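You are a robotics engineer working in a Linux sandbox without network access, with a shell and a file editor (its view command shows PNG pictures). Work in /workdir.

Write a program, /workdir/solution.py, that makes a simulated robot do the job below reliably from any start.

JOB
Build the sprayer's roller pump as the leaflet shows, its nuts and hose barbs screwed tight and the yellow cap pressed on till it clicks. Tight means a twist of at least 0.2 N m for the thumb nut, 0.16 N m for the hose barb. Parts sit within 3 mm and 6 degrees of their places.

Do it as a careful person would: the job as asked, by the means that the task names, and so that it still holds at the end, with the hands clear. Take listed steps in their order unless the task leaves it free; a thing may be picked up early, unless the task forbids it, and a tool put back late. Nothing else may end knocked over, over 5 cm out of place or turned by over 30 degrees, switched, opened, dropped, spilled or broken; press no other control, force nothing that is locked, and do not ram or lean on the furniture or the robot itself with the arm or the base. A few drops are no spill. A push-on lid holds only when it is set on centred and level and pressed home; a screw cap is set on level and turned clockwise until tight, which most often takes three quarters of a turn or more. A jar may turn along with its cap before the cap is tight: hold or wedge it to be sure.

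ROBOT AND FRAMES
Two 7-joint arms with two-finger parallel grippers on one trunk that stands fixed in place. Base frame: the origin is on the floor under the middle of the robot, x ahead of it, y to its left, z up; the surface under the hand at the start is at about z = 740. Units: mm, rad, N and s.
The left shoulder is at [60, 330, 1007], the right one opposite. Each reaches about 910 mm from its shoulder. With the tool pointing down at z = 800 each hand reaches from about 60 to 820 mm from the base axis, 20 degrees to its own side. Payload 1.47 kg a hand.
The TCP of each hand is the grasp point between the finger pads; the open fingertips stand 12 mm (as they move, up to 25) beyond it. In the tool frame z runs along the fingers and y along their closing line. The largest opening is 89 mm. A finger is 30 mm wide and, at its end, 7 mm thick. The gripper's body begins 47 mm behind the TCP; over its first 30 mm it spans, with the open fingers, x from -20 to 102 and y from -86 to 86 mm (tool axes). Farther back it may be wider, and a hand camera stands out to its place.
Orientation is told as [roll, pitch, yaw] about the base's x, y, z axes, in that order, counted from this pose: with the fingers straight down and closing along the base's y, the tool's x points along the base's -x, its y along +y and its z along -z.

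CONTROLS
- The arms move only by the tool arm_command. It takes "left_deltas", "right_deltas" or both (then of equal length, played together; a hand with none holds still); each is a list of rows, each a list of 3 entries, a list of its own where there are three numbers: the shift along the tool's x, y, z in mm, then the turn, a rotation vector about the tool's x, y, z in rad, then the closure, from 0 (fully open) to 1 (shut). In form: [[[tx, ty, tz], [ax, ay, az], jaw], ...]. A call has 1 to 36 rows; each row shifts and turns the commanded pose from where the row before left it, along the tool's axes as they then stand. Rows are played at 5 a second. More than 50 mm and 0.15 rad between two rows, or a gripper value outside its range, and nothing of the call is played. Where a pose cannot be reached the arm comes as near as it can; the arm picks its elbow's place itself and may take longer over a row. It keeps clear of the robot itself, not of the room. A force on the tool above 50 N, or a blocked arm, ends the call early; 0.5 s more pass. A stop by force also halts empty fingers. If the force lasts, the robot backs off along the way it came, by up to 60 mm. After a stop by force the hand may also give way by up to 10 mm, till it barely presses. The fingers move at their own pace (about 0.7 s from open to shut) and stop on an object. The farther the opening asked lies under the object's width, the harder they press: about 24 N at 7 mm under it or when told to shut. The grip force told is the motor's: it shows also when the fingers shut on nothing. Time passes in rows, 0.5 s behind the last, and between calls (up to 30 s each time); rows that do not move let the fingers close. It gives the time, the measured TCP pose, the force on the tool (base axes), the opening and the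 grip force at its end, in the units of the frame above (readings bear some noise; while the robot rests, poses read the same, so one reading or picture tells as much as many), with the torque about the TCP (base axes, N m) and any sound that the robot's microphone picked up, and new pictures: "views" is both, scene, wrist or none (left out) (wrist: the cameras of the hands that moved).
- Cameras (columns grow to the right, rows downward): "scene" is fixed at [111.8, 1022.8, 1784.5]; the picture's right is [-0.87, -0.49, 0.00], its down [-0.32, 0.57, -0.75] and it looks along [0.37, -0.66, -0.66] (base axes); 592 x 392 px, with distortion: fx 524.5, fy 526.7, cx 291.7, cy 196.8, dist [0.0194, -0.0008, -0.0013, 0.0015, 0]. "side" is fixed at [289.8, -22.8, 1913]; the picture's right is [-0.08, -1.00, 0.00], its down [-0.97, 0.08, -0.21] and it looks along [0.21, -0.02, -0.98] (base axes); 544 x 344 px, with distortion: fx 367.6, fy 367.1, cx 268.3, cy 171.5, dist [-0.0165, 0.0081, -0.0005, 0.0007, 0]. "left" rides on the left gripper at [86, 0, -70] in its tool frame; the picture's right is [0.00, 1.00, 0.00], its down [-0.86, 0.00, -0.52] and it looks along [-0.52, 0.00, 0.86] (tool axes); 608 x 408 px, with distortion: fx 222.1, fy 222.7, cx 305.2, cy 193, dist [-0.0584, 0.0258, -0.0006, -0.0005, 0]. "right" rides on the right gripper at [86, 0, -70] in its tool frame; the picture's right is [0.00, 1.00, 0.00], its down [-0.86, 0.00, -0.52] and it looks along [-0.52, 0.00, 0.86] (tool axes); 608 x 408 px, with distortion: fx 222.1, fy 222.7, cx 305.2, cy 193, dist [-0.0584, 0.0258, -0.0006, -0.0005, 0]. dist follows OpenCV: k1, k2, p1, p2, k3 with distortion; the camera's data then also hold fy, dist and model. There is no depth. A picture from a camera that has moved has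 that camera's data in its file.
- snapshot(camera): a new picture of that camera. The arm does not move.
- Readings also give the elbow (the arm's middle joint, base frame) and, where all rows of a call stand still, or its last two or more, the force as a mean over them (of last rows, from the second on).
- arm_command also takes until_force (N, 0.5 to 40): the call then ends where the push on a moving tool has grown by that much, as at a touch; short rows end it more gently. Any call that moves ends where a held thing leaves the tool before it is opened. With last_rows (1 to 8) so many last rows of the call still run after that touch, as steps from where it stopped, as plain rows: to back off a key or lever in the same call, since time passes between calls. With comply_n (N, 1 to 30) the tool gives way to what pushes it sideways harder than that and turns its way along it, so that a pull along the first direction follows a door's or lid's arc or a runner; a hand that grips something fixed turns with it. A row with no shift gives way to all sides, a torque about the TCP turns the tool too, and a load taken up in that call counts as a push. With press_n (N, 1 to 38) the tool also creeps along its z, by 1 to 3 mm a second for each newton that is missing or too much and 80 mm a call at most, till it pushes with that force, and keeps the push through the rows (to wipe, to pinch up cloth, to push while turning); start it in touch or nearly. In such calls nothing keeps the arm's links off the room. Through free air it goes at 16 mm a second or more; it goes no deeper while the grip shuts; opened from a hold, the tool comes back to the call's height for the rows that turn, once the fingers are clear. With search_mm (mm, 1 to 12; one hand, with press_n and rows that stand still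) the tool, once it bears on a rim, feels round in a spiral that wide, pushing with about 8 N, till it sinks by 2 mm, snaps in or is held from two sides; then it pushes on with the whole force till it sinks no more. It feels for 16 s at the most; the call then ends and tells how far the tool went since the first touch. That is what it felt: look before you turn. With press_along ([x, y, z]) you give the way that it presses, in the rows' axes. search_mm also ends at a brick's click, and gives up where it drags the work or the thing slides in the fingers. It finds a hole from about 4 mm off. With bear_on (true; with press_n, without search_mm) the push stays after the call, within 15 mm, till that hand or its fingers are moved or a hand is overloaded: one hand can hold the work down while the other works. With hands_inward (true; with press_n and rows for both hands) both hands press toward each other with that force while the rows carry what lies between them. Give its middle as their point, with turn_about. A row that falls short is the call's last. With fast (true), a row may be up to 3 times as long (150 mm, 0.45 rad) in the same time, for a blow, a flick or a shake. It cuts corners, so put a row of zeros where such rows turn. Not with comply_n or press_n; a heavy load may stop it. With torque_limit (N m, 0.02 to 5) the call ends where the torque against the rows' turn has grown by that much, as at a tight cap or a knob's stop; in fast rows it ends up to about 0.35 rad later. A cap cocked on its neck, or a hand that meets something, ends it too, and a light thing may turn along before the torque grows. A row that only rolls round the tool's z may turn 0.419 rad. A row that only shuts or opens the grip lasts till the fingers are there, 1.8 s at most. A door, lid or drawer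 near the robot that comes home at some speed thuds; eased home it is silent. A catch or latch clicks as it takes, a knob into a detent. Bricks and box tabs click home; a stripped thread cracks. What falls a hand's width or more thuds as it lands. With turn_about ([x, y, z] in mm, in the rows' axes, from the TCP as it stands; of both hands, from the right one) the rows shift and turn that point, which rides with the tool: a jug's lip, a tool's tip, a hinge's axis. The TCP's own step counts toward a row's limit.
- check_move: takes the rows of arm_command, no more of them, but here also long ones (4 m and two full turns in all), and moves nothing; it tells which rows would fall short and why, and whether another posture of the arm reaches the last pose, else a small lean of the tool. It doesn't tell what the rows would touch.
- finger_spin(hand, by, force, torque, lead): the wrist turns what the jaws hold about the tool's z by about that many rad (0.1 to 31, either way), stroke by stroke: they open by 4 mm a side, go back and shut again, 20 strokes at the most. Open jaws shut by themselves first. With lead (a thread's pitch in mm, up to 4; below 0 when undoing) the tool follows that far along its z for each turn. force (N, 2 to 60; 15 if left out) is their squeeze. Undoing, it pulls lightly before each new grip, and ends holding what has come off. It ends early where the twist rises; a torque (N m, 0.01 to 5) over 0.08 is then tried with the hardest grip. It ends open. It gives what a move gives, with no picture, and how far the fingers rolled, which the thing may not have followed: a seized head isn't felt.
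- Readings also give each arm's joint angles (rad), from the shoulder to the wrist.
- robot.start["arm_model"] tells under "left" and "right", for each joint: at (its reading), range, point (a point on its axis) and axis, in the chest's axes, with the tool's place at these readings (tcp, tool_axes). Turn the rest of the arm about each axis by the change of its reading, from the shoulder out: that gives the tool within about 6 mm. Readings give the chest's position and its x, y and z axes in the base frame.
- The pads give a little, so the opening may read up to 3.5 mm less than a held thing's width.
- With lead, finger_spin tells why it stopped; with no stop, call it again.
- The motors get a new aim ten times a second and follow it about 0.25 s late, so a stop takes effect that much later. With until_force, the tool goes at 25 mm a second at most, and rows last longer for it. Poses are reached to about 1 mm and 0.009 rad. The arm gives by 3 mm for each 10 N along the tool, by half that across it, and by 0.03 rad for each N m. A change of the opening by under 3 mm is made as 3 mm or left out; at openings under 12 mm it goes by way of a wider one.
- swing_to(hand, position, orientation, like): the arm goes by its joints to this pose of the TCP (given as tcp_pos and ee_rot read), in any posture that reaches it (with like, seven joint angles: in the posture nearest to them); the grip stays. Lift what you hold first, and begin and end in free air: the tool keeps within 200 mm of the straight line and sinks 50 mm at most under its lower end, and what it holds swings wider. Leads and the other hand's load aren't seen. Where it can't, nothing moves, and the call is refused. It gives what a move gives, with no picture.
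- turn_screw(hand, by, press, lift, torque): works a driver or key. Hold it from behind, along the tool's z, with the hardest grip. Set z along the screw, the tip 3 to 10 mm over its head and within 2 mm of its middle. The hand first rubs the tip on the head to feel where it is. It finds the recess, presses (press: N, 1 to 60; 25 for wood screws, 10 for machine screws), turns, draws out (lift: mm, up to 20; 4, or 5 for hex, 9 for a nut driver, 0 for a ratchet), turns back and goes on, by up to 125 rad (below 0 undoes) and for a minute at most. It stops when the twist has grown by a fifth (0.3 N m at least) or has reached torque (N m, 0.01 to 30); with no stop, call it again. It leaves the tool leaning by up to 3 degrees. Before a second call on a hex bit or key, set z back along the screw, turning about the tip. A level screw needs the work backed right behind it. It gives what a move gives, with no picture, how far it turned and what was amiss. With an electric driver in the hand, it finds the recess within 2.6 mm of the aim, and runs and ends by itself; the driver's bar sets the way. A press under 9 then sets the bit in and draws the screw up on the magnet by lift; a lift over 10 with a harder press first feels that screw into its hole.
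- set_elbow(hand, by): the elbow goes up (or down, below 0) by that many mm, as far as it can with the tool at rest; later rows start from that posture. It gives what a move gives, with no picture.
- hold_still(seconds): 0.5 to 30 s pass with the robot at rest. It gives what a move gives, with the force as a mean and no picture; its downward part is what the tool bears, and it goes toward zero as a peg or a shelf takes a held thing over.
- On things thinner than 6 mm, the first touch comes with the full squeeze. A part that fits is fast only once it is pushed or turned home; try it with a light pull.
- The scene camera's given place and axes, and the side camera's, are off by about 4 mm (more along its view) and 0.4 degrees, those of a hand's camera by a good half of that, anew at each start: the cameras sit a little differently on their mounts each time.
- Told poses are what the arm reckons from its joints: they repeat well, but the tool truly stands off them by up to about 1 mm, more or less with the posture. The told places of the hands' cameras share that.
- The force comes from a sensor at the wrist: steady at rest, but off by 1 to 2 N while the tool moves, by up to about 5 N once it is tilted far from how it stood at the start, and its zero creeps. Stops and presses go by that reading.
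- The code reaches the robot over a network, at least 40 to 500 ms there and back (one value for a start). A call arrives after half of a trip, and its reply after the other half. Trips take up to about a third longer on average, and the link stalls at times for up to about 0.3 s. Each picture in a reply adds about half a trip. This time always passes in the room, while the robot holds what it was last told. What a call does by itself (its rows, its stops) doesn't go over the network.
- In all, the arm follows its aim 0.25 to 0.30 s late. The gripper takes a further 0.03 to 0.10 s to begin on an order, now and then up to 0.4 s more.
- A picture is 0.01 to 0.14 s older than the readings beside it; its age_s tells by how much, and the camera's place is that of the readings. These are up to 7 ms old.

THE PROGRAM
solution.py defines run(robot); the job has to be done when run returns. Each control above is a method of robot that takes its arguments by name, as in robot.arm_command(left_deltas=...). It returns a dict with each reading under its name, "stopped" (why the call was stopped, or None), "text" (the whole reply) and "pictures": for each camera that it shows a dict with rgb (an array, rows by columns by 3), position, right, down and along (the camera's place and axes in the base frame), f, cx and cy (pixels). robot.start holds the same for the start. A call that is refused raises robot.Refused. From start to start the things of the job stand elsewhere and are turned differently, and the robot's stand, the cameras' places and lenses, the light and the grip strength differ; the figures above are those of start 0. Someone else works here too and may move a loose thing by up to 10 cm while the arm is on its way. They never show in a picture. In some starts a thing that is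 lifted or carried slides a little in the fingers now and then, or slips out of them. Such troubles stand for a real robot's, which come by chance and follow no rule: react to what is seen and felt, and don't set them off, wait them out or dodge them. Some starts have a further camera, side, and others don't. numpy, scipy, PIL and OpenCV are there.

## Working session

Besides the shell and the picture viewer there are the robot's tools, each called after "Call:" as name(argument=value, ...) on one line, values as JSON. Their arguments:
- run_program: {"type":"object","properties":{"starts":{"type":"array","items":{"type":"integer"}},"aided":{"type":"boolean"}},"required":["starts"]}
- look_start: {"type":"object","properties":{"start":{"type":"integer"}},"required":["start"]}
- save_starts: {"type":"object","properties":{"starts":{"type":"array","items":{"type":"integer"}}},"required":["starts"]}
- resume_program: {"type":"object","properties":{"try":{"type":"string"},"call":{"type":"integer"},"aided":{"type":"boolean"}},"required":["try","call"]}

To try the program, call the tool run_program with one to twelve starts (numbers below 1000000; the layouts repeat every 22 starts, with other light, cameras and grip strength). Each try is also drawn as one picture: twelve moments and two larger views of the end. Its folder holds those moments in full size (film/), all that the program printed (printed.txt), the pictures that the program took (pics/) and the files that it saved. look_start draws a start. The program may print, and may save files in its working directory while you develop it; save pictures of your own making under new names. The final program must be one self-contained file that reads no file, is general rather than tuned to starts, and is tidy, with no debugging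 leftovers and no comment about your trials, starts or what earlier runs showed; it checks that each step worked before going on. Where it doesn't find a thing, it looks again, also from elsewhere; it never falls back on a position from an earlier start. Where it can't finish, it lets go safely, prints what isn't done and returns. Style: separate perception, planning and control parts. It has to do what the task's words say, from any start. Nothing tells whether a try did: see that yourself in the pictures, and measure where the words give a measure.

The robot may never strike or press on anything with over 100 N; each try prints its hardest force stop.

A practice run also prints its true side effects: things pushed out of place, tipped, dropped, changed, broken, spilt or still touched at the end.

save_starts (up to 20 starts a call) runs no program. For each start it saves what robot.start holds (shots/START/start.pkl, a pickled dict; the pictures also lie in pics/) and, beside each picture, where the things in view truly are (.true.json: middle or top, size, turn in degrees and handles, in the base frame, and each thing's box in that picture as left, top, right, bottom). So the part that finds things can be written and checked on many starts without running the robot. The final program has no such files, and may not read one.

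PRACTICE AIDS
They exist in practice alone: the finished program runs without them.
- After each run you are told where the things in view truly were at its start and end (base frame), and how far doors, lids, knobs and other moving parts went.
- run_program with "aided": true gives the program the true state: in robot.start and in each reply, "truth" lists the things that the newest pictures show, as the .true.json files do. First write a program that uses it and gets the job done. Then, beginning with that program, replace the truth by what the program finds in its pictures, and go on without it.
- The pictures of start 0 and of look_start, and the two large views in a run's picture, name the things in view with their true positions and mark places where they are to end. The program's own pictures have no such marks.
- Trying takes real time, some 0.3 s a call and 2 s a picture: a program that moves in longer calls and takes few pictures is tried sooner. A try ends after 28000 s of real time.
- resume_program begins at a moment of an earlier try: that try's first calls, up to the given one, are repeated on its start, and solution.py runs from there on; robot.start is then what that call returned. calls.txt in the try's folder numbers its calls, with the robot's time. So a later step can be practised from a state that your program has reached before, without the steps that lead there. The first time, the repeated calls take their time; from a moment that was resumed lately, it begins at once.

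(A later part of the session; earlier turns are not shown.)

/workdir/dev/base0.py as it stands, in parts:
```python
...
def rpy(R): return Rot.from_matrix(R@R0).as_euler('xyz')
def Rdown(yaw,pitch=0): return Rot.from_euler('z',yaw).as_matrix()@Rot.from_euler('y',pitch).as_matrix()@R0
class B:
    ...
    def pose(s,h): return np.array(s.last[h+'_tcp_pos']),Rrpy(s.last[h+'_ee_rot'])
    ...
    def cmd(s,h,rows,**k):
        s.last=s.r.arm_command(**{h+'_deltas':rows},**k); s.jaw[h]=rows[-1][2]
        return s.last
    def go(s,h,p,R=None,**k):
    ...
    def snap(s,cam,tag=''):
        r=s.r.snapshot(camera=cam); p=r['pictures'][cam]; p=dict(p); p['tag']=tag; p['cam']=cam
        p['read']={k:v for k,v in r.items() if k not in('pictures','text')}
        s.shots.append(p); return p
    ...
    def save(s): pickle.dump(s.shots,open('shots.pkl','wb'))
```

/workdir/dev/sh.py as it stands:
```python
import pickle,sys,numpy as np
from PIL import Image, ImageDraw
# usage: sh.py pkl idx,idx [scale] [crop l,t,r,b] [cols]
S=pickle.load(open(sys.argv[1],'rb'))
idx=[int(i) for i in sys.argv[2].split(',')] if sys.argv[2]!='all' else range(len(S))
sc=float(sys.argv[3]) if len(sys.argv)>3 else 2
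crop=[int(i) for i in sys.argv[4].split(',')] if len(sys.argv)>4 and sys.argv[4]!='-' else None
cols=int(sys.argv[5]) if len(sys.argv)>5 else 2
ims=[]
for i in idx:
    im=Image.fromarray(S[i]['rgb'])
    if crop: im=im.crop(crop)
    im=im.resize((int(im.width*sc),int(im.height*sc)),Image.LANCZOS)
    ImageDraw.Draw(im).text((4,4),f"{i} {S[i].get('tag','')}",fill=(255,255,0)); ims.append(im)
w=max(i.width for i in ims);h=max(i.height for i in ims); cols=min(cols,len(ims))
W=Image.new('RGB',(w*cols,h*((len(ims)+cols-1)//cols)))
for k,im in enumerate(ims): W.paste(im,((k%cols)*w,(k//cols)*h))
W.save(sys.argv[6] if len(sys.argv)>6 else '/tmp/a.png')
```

View /tmp/a.png

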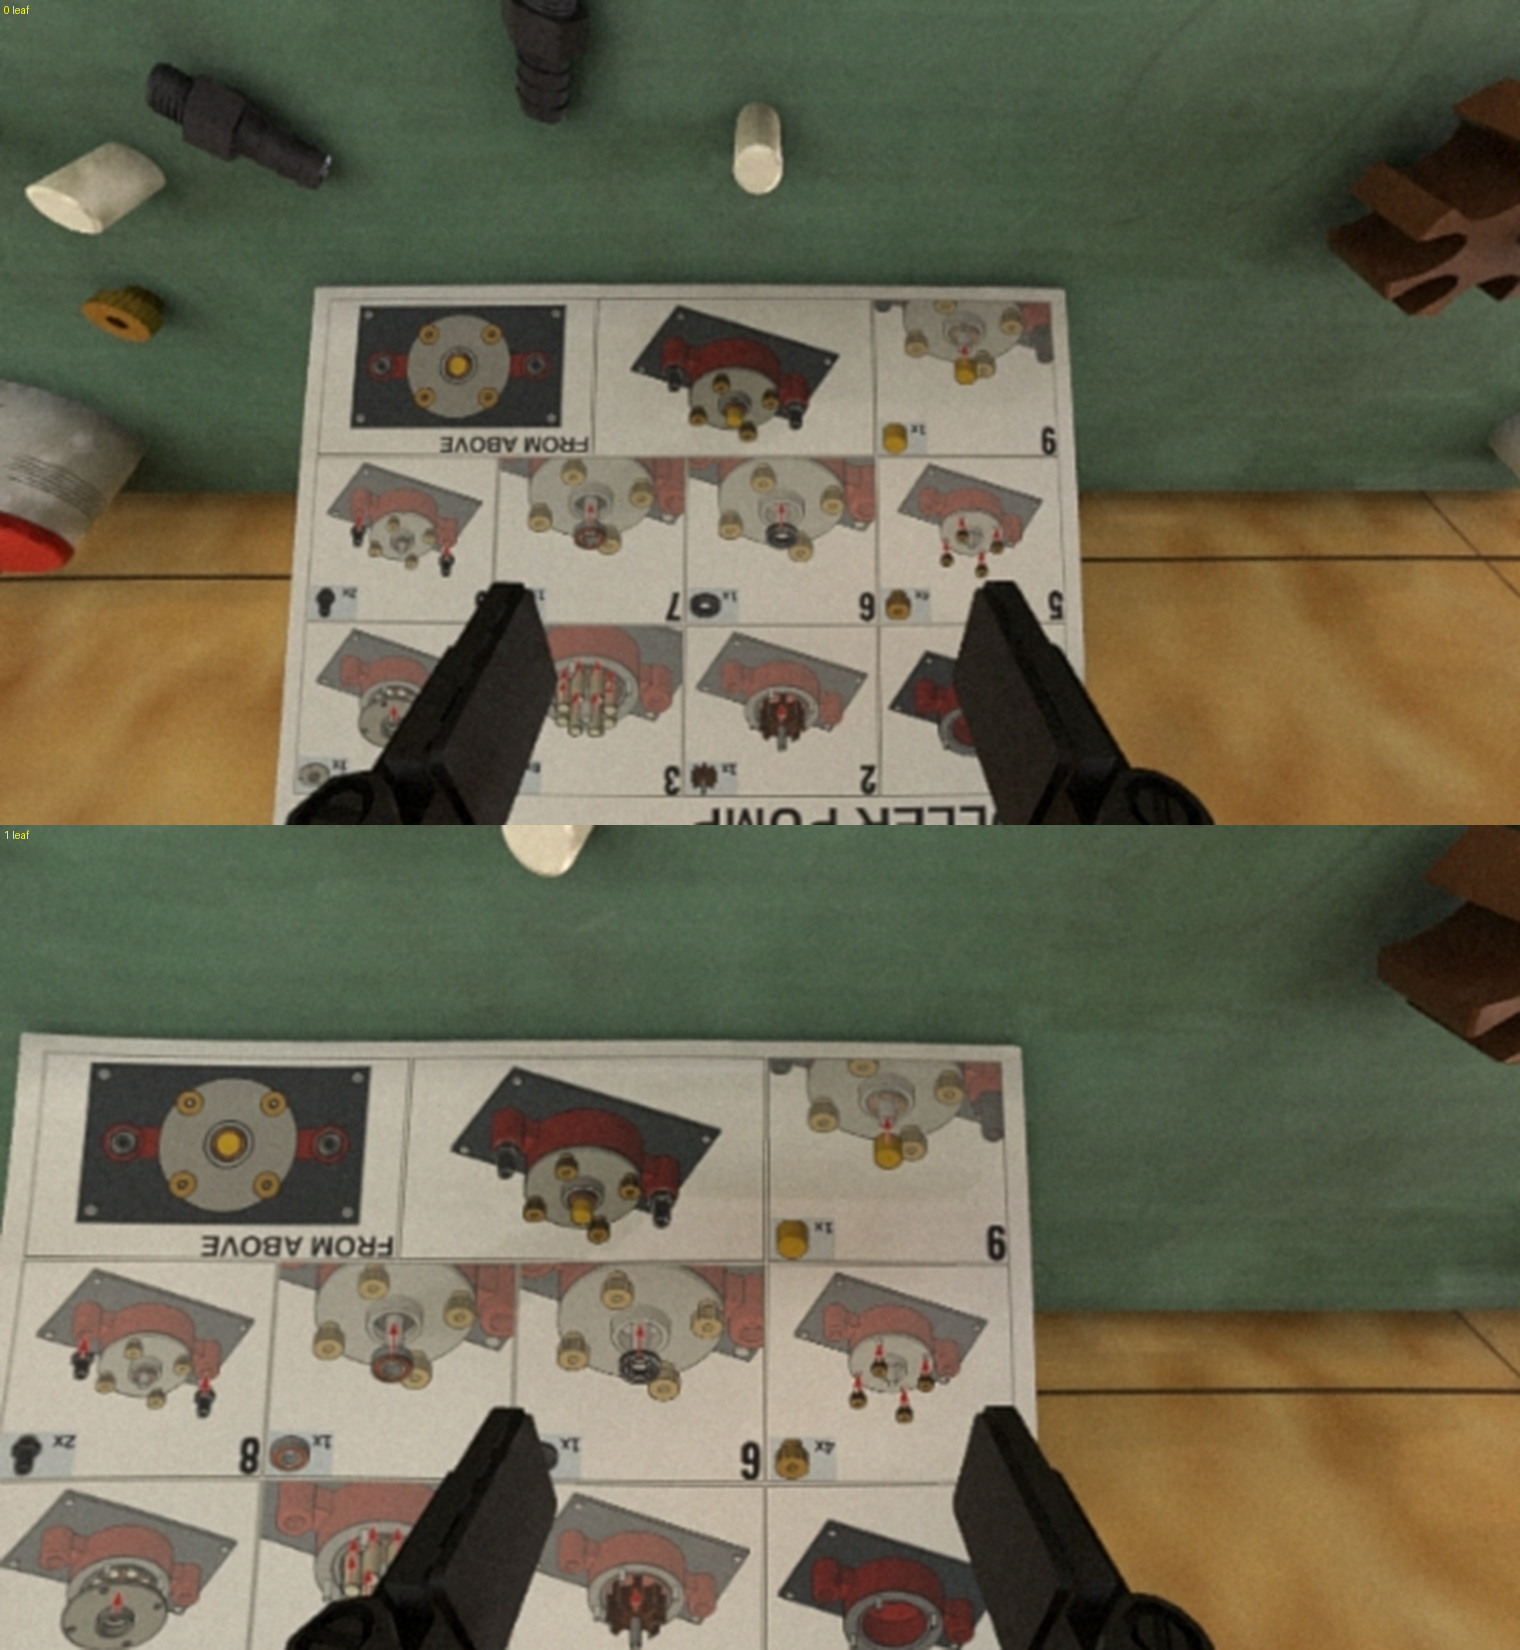

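View /tmp/b.png

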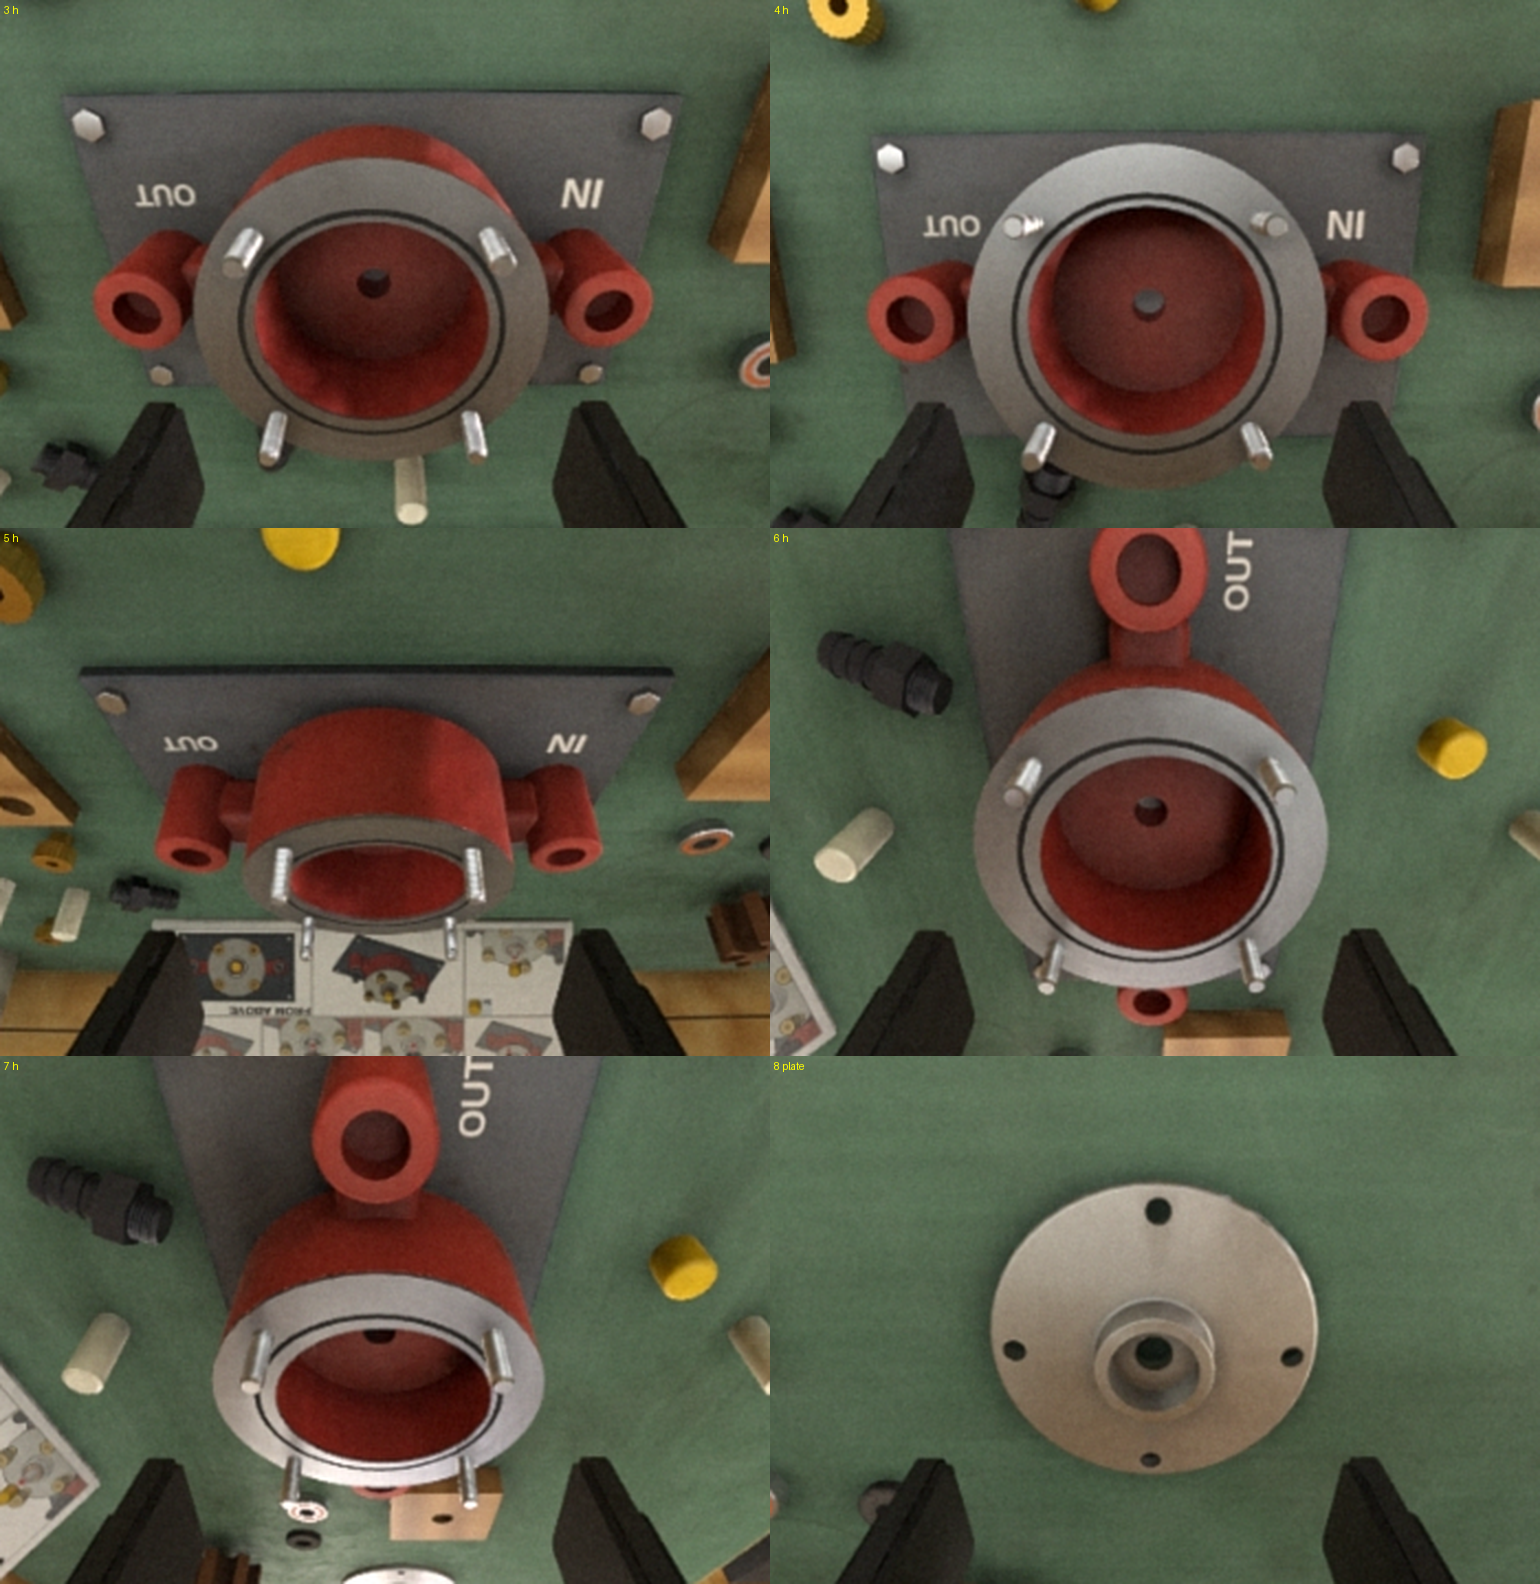

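View /tmp/c.png

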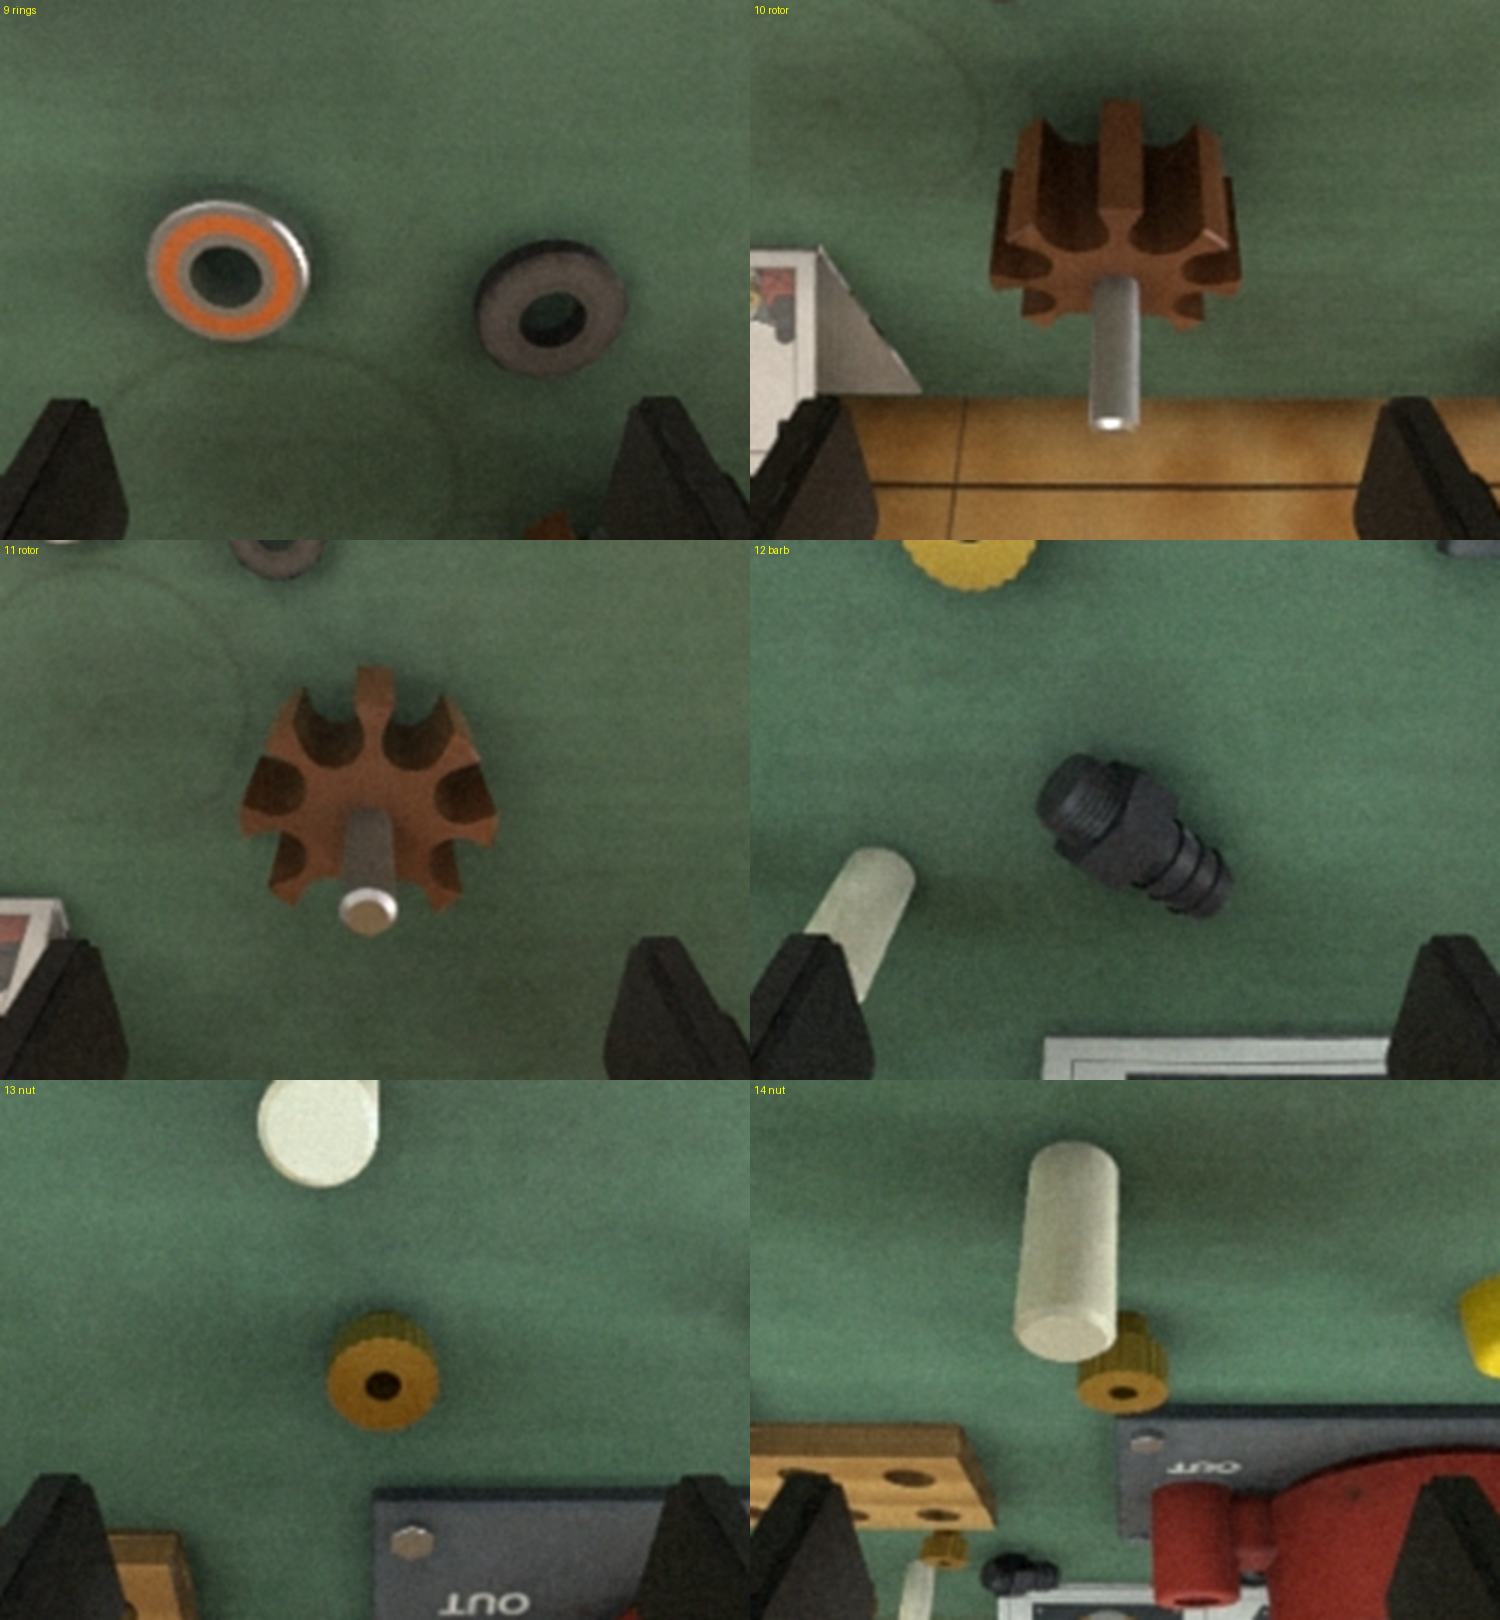

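```bash
cd /workdir; cat > dev/truth.py <<'EOF'
import json,glob,numpy as np
def truth(s):
    th={}
    for f in sorted(glob.glob(f'/workdir/shots/{s}/pics/*.true.json')):
        for t in json.load(open(f))['things']: th[(t['name'],tuple(t['centre']))]=t
    return list(th.values())
EOF
cat > /tmp/t.py <<'EOF'
import sys; sys.path.insert(0,'dev')
from truth import *
import pickle,cv2
for s in range(22):
    T=truth(s); d=pickle.load(open(f'shots/{s}/start.pkl','rb'))
    out=[]
    for t in T:
        c=np.array(t['centre']); dl=np.hypot(c[0]-60,c[1]-330); dr=np.hypot(c[0]-60,c[1]+330)
        if min(dl,dr)>705: out.append(f"{t['name'][-5:]} {c[:2]} d={min(dl,dr):.0f}")
        if t['foot_top_z'][0]>741: out.append(f"HIGH {t['name']} {c}")
    p=d['pictures']['right']; ps=[]
    for cam in ('left','right'):
        p=d['pictures'][cam]; im=p['rgb'].astype(float)
        m=(im[...,0]>1.9*im[...,1])&(im[...,0]>50)&(im[...,1]<1.25*im[...,2])
        v,u=np.nonzero(m); r=p['along']+np.outer((u-p['cx'])/p['f'],p['right'])+np.outer((v-p['cy'])/p['f'],p['down'])
        P=p['position']+r*((785-p['position'][2])/r[:,2])[:,None]
        k=(P[:,0]>400)&(P[:,0]<730)&(abs(P[:,1])<300); ps.append(np.median(P[k],0)[:2].round())
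    print(s,len(T),ps,round(np.hypot(ps[0][0]-60,ps[0][1]+330)),round(np.hypot(ps[0][0]-60,ps[0][1]-330)),d['pictures']['left']['f'],d['pictures']['left']['rgb'].shape,out)
EOF
python3 /tmp/t.py
```

```text
0 16 [array([597.,  19.]), array([595., -10.])] 640 621 222.1 (408, 608, 3) ['oller [ 766. -271.] d=708', 'oller [750.  21.] d=756', 'b nut [ 837. -335.] d=777']
1 16 [array([600., 106.]), array([603., 106.])] 694 585 222.1 (408, 608, 3) ['b nut [754.  -7.] d=765']
2 16 [array([597., 109.]), array([595.,  85.])] 694 581 222.1 (408, 608, 3) ['oller [ 771. -225.] d=719', 'oller [ 764. -175.] d=721', 'oller [ 817. -198.] d=768', 'oller [719. -41.] d=720', 'b nut [724.  83.] d=708']
3 16 [array([594.,  59.]), array([590.,  28.])] 661 599 222.1 (408, 608, 3) ['oller [ 883. -169.] d=839', 'oller [734.   4.] d=749']
4 16 [array([645.,   8.]), array([645., -23.])] 676 668 222.1 (408, 608, 3) ['oller [ 756. -173.] d=713', ' seal [862. 350.] d=802', 'aring [771. 296.] d=712', 'b nut [ 762. -429.] d=709', 'b nut [773.  39.] d=770']
5 16 [array([598., 106.]), array([607.,  92.])] 692 583 222.1 (408, 608, 3) ['oller [728. -15.] d=739', 'b nut [ 823. -225.] d=770', 'b nut [ 767. -303.] d=708']
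6 16 [array([600., 196.]), array([610., 190.])] 754 556 222.1 (408, 608, 3) ['oller [ 777. -270.] d=720', 'oller [753. 186.] d=708', 'oller [ 788. -149.] d=750', ' seal [816. 524.] d=780', 'aring [911. 455.] d=860', 'b nut [749. -98.] d=727', 'b nut [690. -10.] d=707']
7 16 [array([598.,   0.]), array([602., -27.])] 631 631 222.1 (408, 608, 3) ['oller [ 800. -302.] d=741', 'b nut [ 783. -346.] d=723']
8 16 [array([595., 214.]), array([596., 191.])] 763 547 222.1 (408, 608, 3) ['oller [848. -21.] d=846', 'oller [764. -97.] d=742', 'aring [808. 578.] d=788', 'b nut [784. -28.] d=784']
9 16 [array([596., 102.]), array([602.,  96.])] 688 582 222.1 (408, 608, 3) ['oller [759. 135.] d=726', 'oller [ 766. -253.] d=710', 'oller [751.  55.] d=744', 'aring [781. 387.] d=723']
10 16 [array([601.,   1.]), array([588., -21.])] 634 633 222.1 (408, 608, 3) ['oller [ 757. -130.] d=725', 'oller [ 794. -252.] d=738', 'oller [761. -77.] d=745', ' seal [891. 258.] d=834']
11 16 [array([594., 109.]), array([578.,  -8.])] 691 578 222.1 (408, 608, 3) ['oller [756.  26.] d=759', 'oller [746. -16.] d=754', 'oller [736. -86.] d=719', 'aring [843. 400.] d=786', 'b nut [ 779. -237.] d=725']
12 16 [array([596., 105.]), array([590.,  78.])] 690 581 222.1 (408, 608, 3) ['oller [732. -29.] d=736', 'oller [ 780. -139.] d=745', 'b nut [747.  86.] d=729']
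13 16 [array([596., 105.]), array([602., 106.])] 690 581 222.1 (408, 608, 3) ['b nut [731. -40.] d=731']
14 16 [array([598., 106.]), array([595., 104.])] 692 583 222.1 (408, 608, 3) ['oller [ 754. -125.] d=724', 'HIGH pump roller [ 585. -226.  766.]', 'b nut [ 786. -237.] d=732']
15 16 [array([597.,  10.]), array([610.,   4.])] 636 625 222.1 (408, 608, 3) ['HIGH slotted rotor [539. -97. 803.]', 'oller [740. -53.] d=734', 'oller [ 748. -160.] d=709', 'b nut [ 827. -285.] d=768']
16 16 [array([597., 103.]), array([585.,  84.])] 690 583 222.1 (408, 608, 3) ['oller [724. -17.] d=734', 'oller [711.  34.] d=715']
17 16 [array([599.,  99.]), array([595.,  85.])] 689 586 222.1 (408, 608, 3) ['oller [774. -34.] d=773', 'oller [ 786. -154.] d=747', 'oller [712. -13.] d=725', 'oller [ 757. -211.] d=707', 'b nut [738.  67.] d=727']
18 16 [array([601.,   6.]), array([598.,  -0.])] 637 631 222.1 (408, 608, 3) ['oller [718. -18.] d=728', 'oller [ 759. -200.] d=711', 'b nut [743. -98.] d=721']
19 16 [array([646.,  50.]), array([637.,  44.])] 698 649 222.1 (408, 608, 3) ['oller [790.   8.] d=798', ' seal [845. 390.] d=787', 'b nut [ 766. -225.] d=714']
20 16 [array([604., 199.]), array([591., 187.])] 759 560 222.1 (408, 608, 3) ['oller [782. -43.] d=777', 'oller [ 816. -122.] d=784', 'oller [ 772. -146.] d=735', 'oller [724. -69.] d=713', ' seal [840. 534.] d=806']
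21 16 [array([595.,  12.]), array([ 591., -107.])] 635 622 222.1 (408, 608, 3) ['oller [ 844. -348.] d=784', 'oller [ 770. -409.] d=714', ' seal [748. -72.] d=735', 'b nut [ 820. -232.] d=766', 'b nut [747.  22.] d=753']
```

```bash
cd /workdir; cat > dev/kin0.py <<'EOF'
class Kin:
    def __init__(s,m,chest):
        s.at=np.array(m['at']); s.lim=np.array(m['range']); s.pt=np.array(m['point'])+chest; s.ax=np.array(m['axis']); s.ax/=np.linalg.norm(s.ax,axis=1)[:,None]
        s.tcp=np.array(m['tcp'])+chest; s.Rt=Rot.from_matrix(np.array(m['tool_axes']).T).as_matrix()
    def fk(s,q):
        R=np.eye(3);t=np.zeros(3);P=[];A=[]
        for i in range(7):
            P.append(R@s.pt[i]+t);A.append(R@s.ax[i])
            Ri=Rot.from_rotvec(s.ax[i]*(q[i]-s.at[i])).as_matrix()
            t=t+R@(s.pt[i]-Ri@s.pt[i]);R=R@Ri
        return R@s.tcp+t,R@s.Rt,np.array(P),np.array(A)
    def ik(s,p,R,q0,w3=0.3):
        q=np.array(q0,float)
        for it in range(150):
            t,Q,P,A=s.fk(q)
            e=np.r_[(p-t)/300,Rot.from_matrix(R@Q.T).as_rotvec()]
            J=np.vstack([np.cross(A,t-P).T/300,A.T])
            Jp=J.T@np.linalg.inv(J@J.T+1e-3*np.eye(6))
            g=np.zeros(7);g[2]=-q[2]*w3
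            d=Jp@e+(g-np.linalg.pinv(J)@J@g)*(it<130)
            q=np.clip(q+d*min(1,0.3/abs(d).max()),s.lim[:,0]+.05,s.lim[:,1]-.05)
        return q,np.linalg.norm(e)
    def best(s,p,R):
        az=np.arctan2(p[1]-s.pt[0][1],p[0]-s.pt[0][0])*s.ax[0][2]
        o=[s.ik(p,R,[az,.3,0,1.6,0,1.3,j]) for j in(-2,0,2)]
        return min(o,key=lambda a:round(a[1],2)+1e-3*abs(a[0][4]))
def swing(b,h,p,R):
    k=Kin(b.r.start['arm_model'][h],np.array(b.r.start['chest position']))
    q,e=k.best(np.array(p,float),R); t0=time.time(); T0=b.last['t']
    try: b.last=b.r.swing_to(hand=h,position=[float(x) for x in p],orientation=[float(x) for x in rpy(R)],like=[float(x) for x in q])
    except b.r.Refused as x: print('REFUSED',x,q.round(2),e); return
    pp,Q=b.pose(h)
    print('swing',h,np.round(p),'ik',q.round(2),round(e,3),'got',np.round(b.last[h+'_joint angles'],2),(pp-p).round(1),Rot.from_matrix(Q@R.T).as_rotvec().round(3),'dt',round(b.last['t']-T0,1),'real',round(time.time()-t0,1))
def slook(b,h,target,dist,yaw,elev,tag=''):
    R=Rdown(yaw,np.radians(elev-58.8)); along=R@np.array([-0.5176,0,0.8556])
    swing(b,h,np.array(target)-along*dist-R@np.array([86,0,-70.]),R); t0=time.time(); b.snap(h,tag); print('  snap real',round(time.time()-t0,1))
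def brief(b,h):
    r=b.last; print('   ',r['t'],r['stopped'],r[h+'_tcp_pos'],r[h+'_ee_rot'],'F',r[h+'_contact_force'],'T',r[h+'_wrist_torque'],'w',r[h+'_width'],r[h+'_grasp_force'])
EOF
cat dev/base0.py dev/kin0.py > solution.py; cat >> solution.py <<'EOF'
def run(robot):
    b=B(robot)
    print({k:v for k,v in robot.check_move(left_deltas=[[[0,0,100],[0,0,0],0],[[-600,0,0],[0,0,0],0]]).items()})
    swing(b,'right',[400,-420,1050],Rdown(-0.5)); print(b.last.keys())
    slook(b,'left',[875,70,870],150,0,30,'leaf')
    slook(b,'left',[890,0,880],150,0,30,'leaf')
    for yaw in (0.3,1.2,2.2,3.14,4.1,5.0):
        slook(b,'left',[600,0,800],170,yaw,58.8,'h')
    slook(b,'left',[582,442,750],170,1.57,35,'plate')
    slook(b,'left',[582,442,750],140,3.14,58.8,'plate')
    slook(b,'left',[670,265,745],170,1.0,30,'rings')
    slook(b,'left',[764,334,770],220,0.5,15,'rotor')
    # gripper portraits: left hand posed, right camera looks at it
    swing(b,'left',[430,150,960],Rdown(np.pi/2))
    slook(b,'right',[430,150,1020],330,np.pi/2,5,'grip')
    for j in (0.7,):
        b.cmd('left',[[[0,0,0],[0,0,0],j]]); brief(b,'left'); b.snap('right','grip'); b.snap('left','own')
    swing(b,'left',[430,150,960],Rdown(np.pi)); b.snap('right','grip')
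    swing(b,'left',[430,150,960],Rdown(1.5*np.pi)); b.snap('right','grip')
    b.cmd('left',[[[0,0,0],[0,0,0],0.35]]); brief(b,'left'); b.snap('right','grip'); b.snap('left','own')
    swing(b,'right',[400,-420,1050],Rdown(-0.5))
    swing(b,'left',[380,300,850],Rdown(np.pi))
    for j in (0,0.3,0.5,0.7,0.8,1.0):
        b.cmd('left',[[[0,0,0],[0,0,0],j]])
        b.go('left',[380,300,775],Rdown(np.pi)); t0=time.time()
        b.cmd('left',[[[0,0,1.5],[0,0,0],j]]*25,until_force=3); brief(b,'left'); print('real',time.time()-t0)
        b.cmd('left',[[[0,0,0],[0,0,0],j]]*3); brief(b,'left')
        b.go('left',[380,300,790],Rdown(np.pi))
    print(b.last['text'])
    b.save()
EOF
```

```text
(no output)
```

Call:
run_program(starts=[0])

```text
start 0: the program ran to its end; ended at 98 s after 71 calls; force stops 0; side effects: none; picture: runs/005_start0/film.png
truly, at the start (base frame, mm): slotted rotor middle [764.0, 334.0, 795.0], turned -160.0 degrees; pump roller middle [766.0, -271.0, 762.0], turned 100.0 degrees; pump roller middle [391.0, 24.0, 762.0], turned 70.0 degrees; pump roller middle [747.0, -327.0, 762.0], turned 88.0 degrees; pump roller middle [728.0, -378.0, 762.0], turned 104.0 degrees; pump roller middle [503.0, -284.0, 749.0], turned -82.0 degrees; pump roller middle [750.0, 21.0, 762.0], turned -135.0 degrees; pump roller middle [461.0, -340.0, 762.0], turned 64.0 degrees; pump roller middle [407.0, -143.0, 762.0], turned -173.0 degrees; end plate middle [582.0, 442.0, 752.0], turned -137.0 degrees; shaft seal middle [677.0, 303.0, 744.0], turned -121.0 degrees; pump bearing middle [664.0, 230.0, 745.0], turned -25.0 degrees; thumb nut middle [671.0, -230.0, 751.0], turned -23.0 degrees; thumb nut middle [608.0, -427.0, 751.0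], turned 79.0 degrees; thumb nut middle [469.0, -132.0, 751.0], turned 97.0 degrees; thumb nut middle [837.0, -335.0, 751.0], turned -83.0 degrees
truly, at the end (base frame, mm): slotted rotor middle [764.0, 334.0, 795.0], turned -160.0 degrees; pump roller middle [766.0, -271.0, 762.0], turned 100.0 degrees; pump roller middle [391.0, 24.0, 762.0], turned 70.0 degrees; pump roller middle [747.0, -327.0, 762.0], turned 88.0 degrees; pump roller middle [728.0, -378.0, 762.0], turned 104.0 degrees; pump roller middle [503.0, -284.0, 749.0], turned -82.0 degrees; pump roller middle [750.0, 21.0, 762.0], turned -135.0 degrees; pump roller middle [461.0, -340.0, 762.0], turned 64.0 degrees; pump roller middle [407.0, -143.0, 762.0], turned -173.0 degrees; end plate middle [582.0, 442.0, 752.0], turned -137.0 degrees; shaft seal middle [677.0, 303.0, 744.0], turned -121.0 degrees; pump bearing middle [664.0, 230.0, 745.0], turned -25.0 degrees; thumb nut middle [671.0, -230.0, 751.0], turned -23.0 degrees; thumb nut middle [608.0, -427.0, 751.0], turned 79.0 degrees; thumb nut middle [469.0, -132.0, 751.0], turned 97.0 degrees; thumb nut middle [837.0, -335.0, 751.0], turned -83.0 degrees
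ies on the row's line, as far along as the tool got [380.6, 299.6, 765.7] [0.002, 0.0, -3.14] F [0.0, -0.2, -0.1] T [0.02, 0.0, 0.0] w 26.8 0.0
real 1.1674623489379883
    84.7 None [380.7, 299.6, 765.8] [0.002, 0.0, -3.14] F [0.1, -0.2, -0.2] T [0.03, 0.02, 0.0] w 26.8 0.1
go left [380. 300. 790.] err [-0.6 -0.5 -0.1] [ 0.01  -0.004 -0.008] t 85.6 None [0.094, -0.12, 0.005, 2.78, -0.023, 0.48, 0.112]
go left [380. 300. 775.] err [-0.7  0.1 -0.1] [-0.002  0.003  0.002] t 87.5 None [0.096, -0.061, -0.003, 2.78, 0.003, 0.424, 0.091]
    89.8 stopped in row 8 (left hand): the force on the tool changed by as much as was asked; the commanded pose now lies on the row's line, as far along as the tool got [380.3, 300.3, 765.7] [0.002, -0.002, -3.14] F [0.1, -0.1, 0.0] T [0.02, 0.0, 0.0] w 18.0 0.0
real 1.1771266460418701
    91.1 None [380.3, 300.2, 765.7] [0.002, -0.002, -3.14] F [0.0, 0.0, 0.1] T [0.01, -0.01, 0.0] w 18.0 0.1
go left [380. 300. 790.] err [-0.3  0.2 -0.1] [-0.002 -0.     0.002] t 91.9 None [0.094, -0.119, -0.002, 2.779, 0.002, 0.483, 0.093]
go left [380. 300. 775.] err [-0.2 -0.6 -0.8] [-0.002  0.002  0.002] t 93.9 None [0.096, -0.058, -0.002, 2.78, 0.003, 0.422, 0.093]
    96.2 stopped in row 9 (left hand): the force on the tool changed by as much as was asked; the commanded pose now lies on the row's line, as far along as the tool got [380.0, 299.7, 764.9] [0.002, 0.0, -3.14] F [-0.3, 0.1, 0.3] T [0.01, -0.02, 0.0] w 0.0 20.0
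real 1.1836302280426025
    97.5 None [380.0, 299.8, 764.9] [0.002, 0.0, -3.14] F [0.0, 0.0, -0.2] T [0.0, -0.01, 0.0] w 0.0 19.6
go left [380. 300. 790.] err [ 0.2  0.4 -0.2] [-0.002  0.    -0.   ] t 98.4 None [0.094, -0.117, -0.002, 2.777, 0.002, 0.482, 0.091]
t: 98.4
left_tcp_pos: [380.2, 300.4, 789.8]
left_ee_rot: [0.002, 0.0, -3.142]
left_contact_force: [-0.2, -0.1, -0.4]
left_wrist_torque: [0.02, -0.02, 0.0]
left_width: 0.0
left_grasp_force: 19.3
left_joint angles: [0.094, -0.117, -0.002, 2.777, 0.002, 0.482, 0.091]
left_elbow: [78.1, 328.1, 1304.1]
right_tcp_pos: [399.9, -419.9, 1049.4]
right_ee_rot: [0.002, 0.0, -0.503]
right_contact_force: [0.0, 0.0, 0.0]
right_wrist_torque: [0.0, -0.01, -0.01]
right_width: 88.8
right_grasp_force: 0.1
right_joint angles: [-0.211, -0.435, -0.038, 2.224, -0.016, 1.351, -2.882]
right_elbow: [-14.1, -316.1, 1294.9]
left joints allow a turn about the tool's z of: [3.142, -2.967]
chest position: [-0.0, -0.0, 1006.8]
chest axes: [[1.0, 0.0, 0.0001], [0.0, 1.0, 0.0], [-0.0001, 0.0, 1.0]]
```

```bash
cd /workdir; d=$(ls -d runs/*/ | tail -1); echo $d; head -n -45 $d/printed.txt | cut -c1-700; python3 dev/sh.py $d/shots.pkl 12,13,15,16,17,14 1.25 - 2 /tmp/a.png;  python3 dev/sh.py $d/shots.pkl 0,1,8,9,10,11 2.2 130,70,480,310 2 /tmp/b.png
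```

```text
runs/005_start0/
{'stopped': None, 'text': 'left hand would fall short: row 2 (row 2: the arm is stretched; short by 304.0 mm and 0.0 rad; no clear posture reaches the last pose from here)', 'left hand would fall short': 'row 2 (row 2: the arm is stretched; short by 304.0 mm and 0.0 rad; no clear posture reaches the last pose from here)', 'pictures': {}}
swing right [ 400 -420 1050] ik [-0.26 -0.43 -0.    2.22  0.    1.35 -2.9 ] 0.0 got [-0.22 -0.43 -0.04  2.22 -0.01  1.35 -2.89] [ 0.  -0.5 -0.5] [ 0.002 -0.001 -0.   ] dt 2.7 real 1.8
dict_keys(['stopped', 'text', 't', 'left_tcp_pos', 'left_ee_rot', 'left_contact_force', 'left_wrist_torque', 'left_width', 'left_grasp_force', 'left_joint angles', 'left_elbow', 'right_tcp_pos', 'right_ee_rot', 'right_contact_force', 'right_wrist_torque', 'right_width', 'right_grasp_force', 'right_joint angles', 'right_elbow', 'chest position', 'chest axes', 'pictures'])
REFUSED it found no way there; nothing moved [ 0.41  1.11 -0.17  0.66 -0.03  0.89 -2.76] 0.04487928721094485
  snap real 0.7
REFUSED it found no way there; nothing moved [ 0.46  1.29 -0.17  0.3  -0.03  1.07 -2.68] 0.18454424484438442
  snap real 0.6
swing left [598.  -1. 875.] ik [ 0.55  0.63  0.    1.42 -0.    1.09 -2.29] 0.0 got [ 0.56  0.64 -0.01  1.4   0.01  1.1  -2.3 ] [ 0.3  0.2 -0.3] [ 0.003  0.006 -0.003] dt 3.1 real 1.3
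  snap real 1.2
swing left [599.  -2. 875.] ik [ 0.55  0.64 -0.    1.41 -0.    1.1  -1.39] 0.0 got [ 0.54  0.64  0.02  1.4  -0.01  1.1  -1.38] [0.1 0.1 0. ] [ 0.004  0.    -0.001] dt 2.3 real 1.2
  snap real 0.5
swing left [601.  -2. 875.] ik [ 0.55  0.65 -0.    1.4  -0.    1.1  -0.39] 0.0 got [ 0.54  0.65  0.01  1.39 -0.01  1.1  -0.39] [ 0.6 -0.2  0. ] [0.    0.003 0.003] dt 2.3 real 1.4
  snap real 0.7
swing left [602.  -0. 875.] ik [ 0.55  0.65 -0.    1.4  -0.    1.1   0.55] 0.0 got [0.55 0.65 0.   1.4  0.   1.1  0.55] [-0.2  0.3 -0.1] [-0.002  0.002  0.001] dt 2.3 real 1.4
  snap real 0.9
swing left [601.   2. 875.] ik [ 0.55  0.64 -0.    1.41 -0.    1.09  1.5 ] 0.0 got [ 0.55  0.64 -0.    1.41  0.01  1.09  1.5 ] [-0.  -0.2 -0.1] [-0.004  0.     0.   ] dt 2.3 real 1.3
  snap real 0.7
swing left [599.   2. 875.] ik [ 0.55  0.63 -0.    1.42 -0.    1.09  2.4 ] 0.0 got [ 0.54  0.63  0.01  1.42 -0.    1.09  2.4 ] [-0.2 -0.2 -0.1] [-0.002  0.001 -0.002] dt 2.2 real 1.3
  snap real 0.7
swing left [582. 410. 818.] ik [-0.02  0.4  -0.    2.   -0.58  0.83 -1.17] 0.0 got [-0.02  0.4   0.    1.99 -0.58  0.83 -1.17] [-0.4  0.1  0.1] [0.001 0.003 0.   ] dt 5.2 real 3.0
  snap real 0.8
swing left [568. 442. 800.] ik [-0.22  0.4  -0.    2.03 -0.    0.71 -0.22] 0.0 got [-0.21  0.4  -0.01  2.03  0.01  0.71 -0.23] [ 0.3 -0.1 -0.1] [-0.005  0.     0.003] dt 2.4 real 1.3
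  snap real 0.7
swing left [649. 233. 810.] ik [ 0.29  0.56 -0.    1.81 -0.73  0.77 -1.31] 0.0 got [ 0.29  0.56  0.01  1.81 -0.74  0.78 -1.31] [ 0.3 -0.6 -0.7] [0.004 0.003 0.   ] dt 2.6 real 1.6
  snap real 0.6
swing left [675. 285. 836.] ik [ 0.12  0.45 -0.    2.   -1.5   0.42 -1.17] 0.0 got [ 0.13  0.45 -0.01  2.   -1.5   0.41 -1.17] [-0.4  0.4 -0.1] [ 0.002  0.    -0.002] dt 2.0 real 1.4
  snap real 0.6
swing left [430 150 960] ik [ 0.45 -0.18 -0.    2.26  0.    1.07 -1.12] 0.0 got [ 0.45 -0.18  0.01  2.26 -0.    1.07 -1.12] [ 0.1 -0.5  0.1] [ 0.002 -0.002  0.   ] dt 3.1 real 1.7
swing right [ 430.  -71. 1077.] ik [ 0.23 -0.32 -0.    2.3   1.03  1.16  1.35] 0.0 got [ 0.23 -0.32  0.    2.3   1.03  1.15  1.35] [-0.2  0.4 -0.2] [0. 0. 0.] dt 5.7 real 3.5
  snap real 0.7
    39.7 None [430.5, 149.7, 960.1] [-0.002, -0.004, 1.571] F [0.0, -0.1, 0.0] T [0.02, 0.01, 0.01] w 26.8 0.1
swing left [430 150 960] ik [ 0.45 -0.18 -0.    2.26  0.    1.07  0.45] 0.0 got [ 0.41 -0.18  0.04  2.26  0.01  1.07  0.44] [-0.2 -0.2  0. ] [ 0.     0.001 -0.002] dt 3.2 real 1.4
swing left [430 150 960] ik [ 0.45 -0.18 -0.    2.26  0.    1.07  2.02] 0.0 got [ 0.44 -0.18  0.01  2.26  0.    1.06  2.02] [ 0.4 -0.5 -0.2] [-0.003 -0.     0.002] dt 3.0 real 1.6
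    47.4 None [430.3, 149.7, 959.9] [0.0, -0.005, -1.571] F [0.2, -0.2, -0.1] T [0.04, 0.03, -0.01] w 58.0 0.0
swing right [ 400 -420 1050] ik [-0.26 -0.43 -0.    2.22  0.    1.35 -2.9 ] 0.0 got [-0.21 -0.44 -0.04  2.22 -0.02  1.35 -2.88] [-0.1  0.1 -0.7] [ 0.002 -0.001 -0.003] dt 6.1 real 2.9
swing left [380 300 850] ik [ 0.09 -0.31 -0.    2.73  0.    0.73  0.09] 0.0 got [ 0.1  -0.31 -0.01  2.73  0.    0.72  0.09] [ 0.2  0.5 -0.4] [-0.003 -0.     0.002] dt 3.2 real 1.6
go left [380. 300. 775.] err [-1.   0.1  0.4] [0.003 0.005 0.002] t 59.2 None [0.098, -0.063, -0.003, 2.779, -0.007, 0.431, 0.105]
    63.1 stopped in row 17 (left hand): the force on the tool changed by as much as was asked; the commanded pose now lies on the row's line, as far along as the tool got [379.4, 299.8, 752.9] [-0.004, -0.002, -3.14] F [0.1, 0.1, 0.3] T [0.0, 0.04, -0.01] w 88.8 0.2
real 2.0862486362457275
    64.4 None [379.6, 299.8, 753.0] [-0.004, -0.002, -3.14] F [0.2, 0.0, -0.2] T [0.01, 0.04, 0.0] w 88.8 0.0
go left [380. 300. 790.] err [-0.5  0.5 -0.4] [-0.003 -0.003 -0.008] t 65.3 None [0.098, -0.12, -0.007, 2.782, 0.007, 0.476, 0.077]
```

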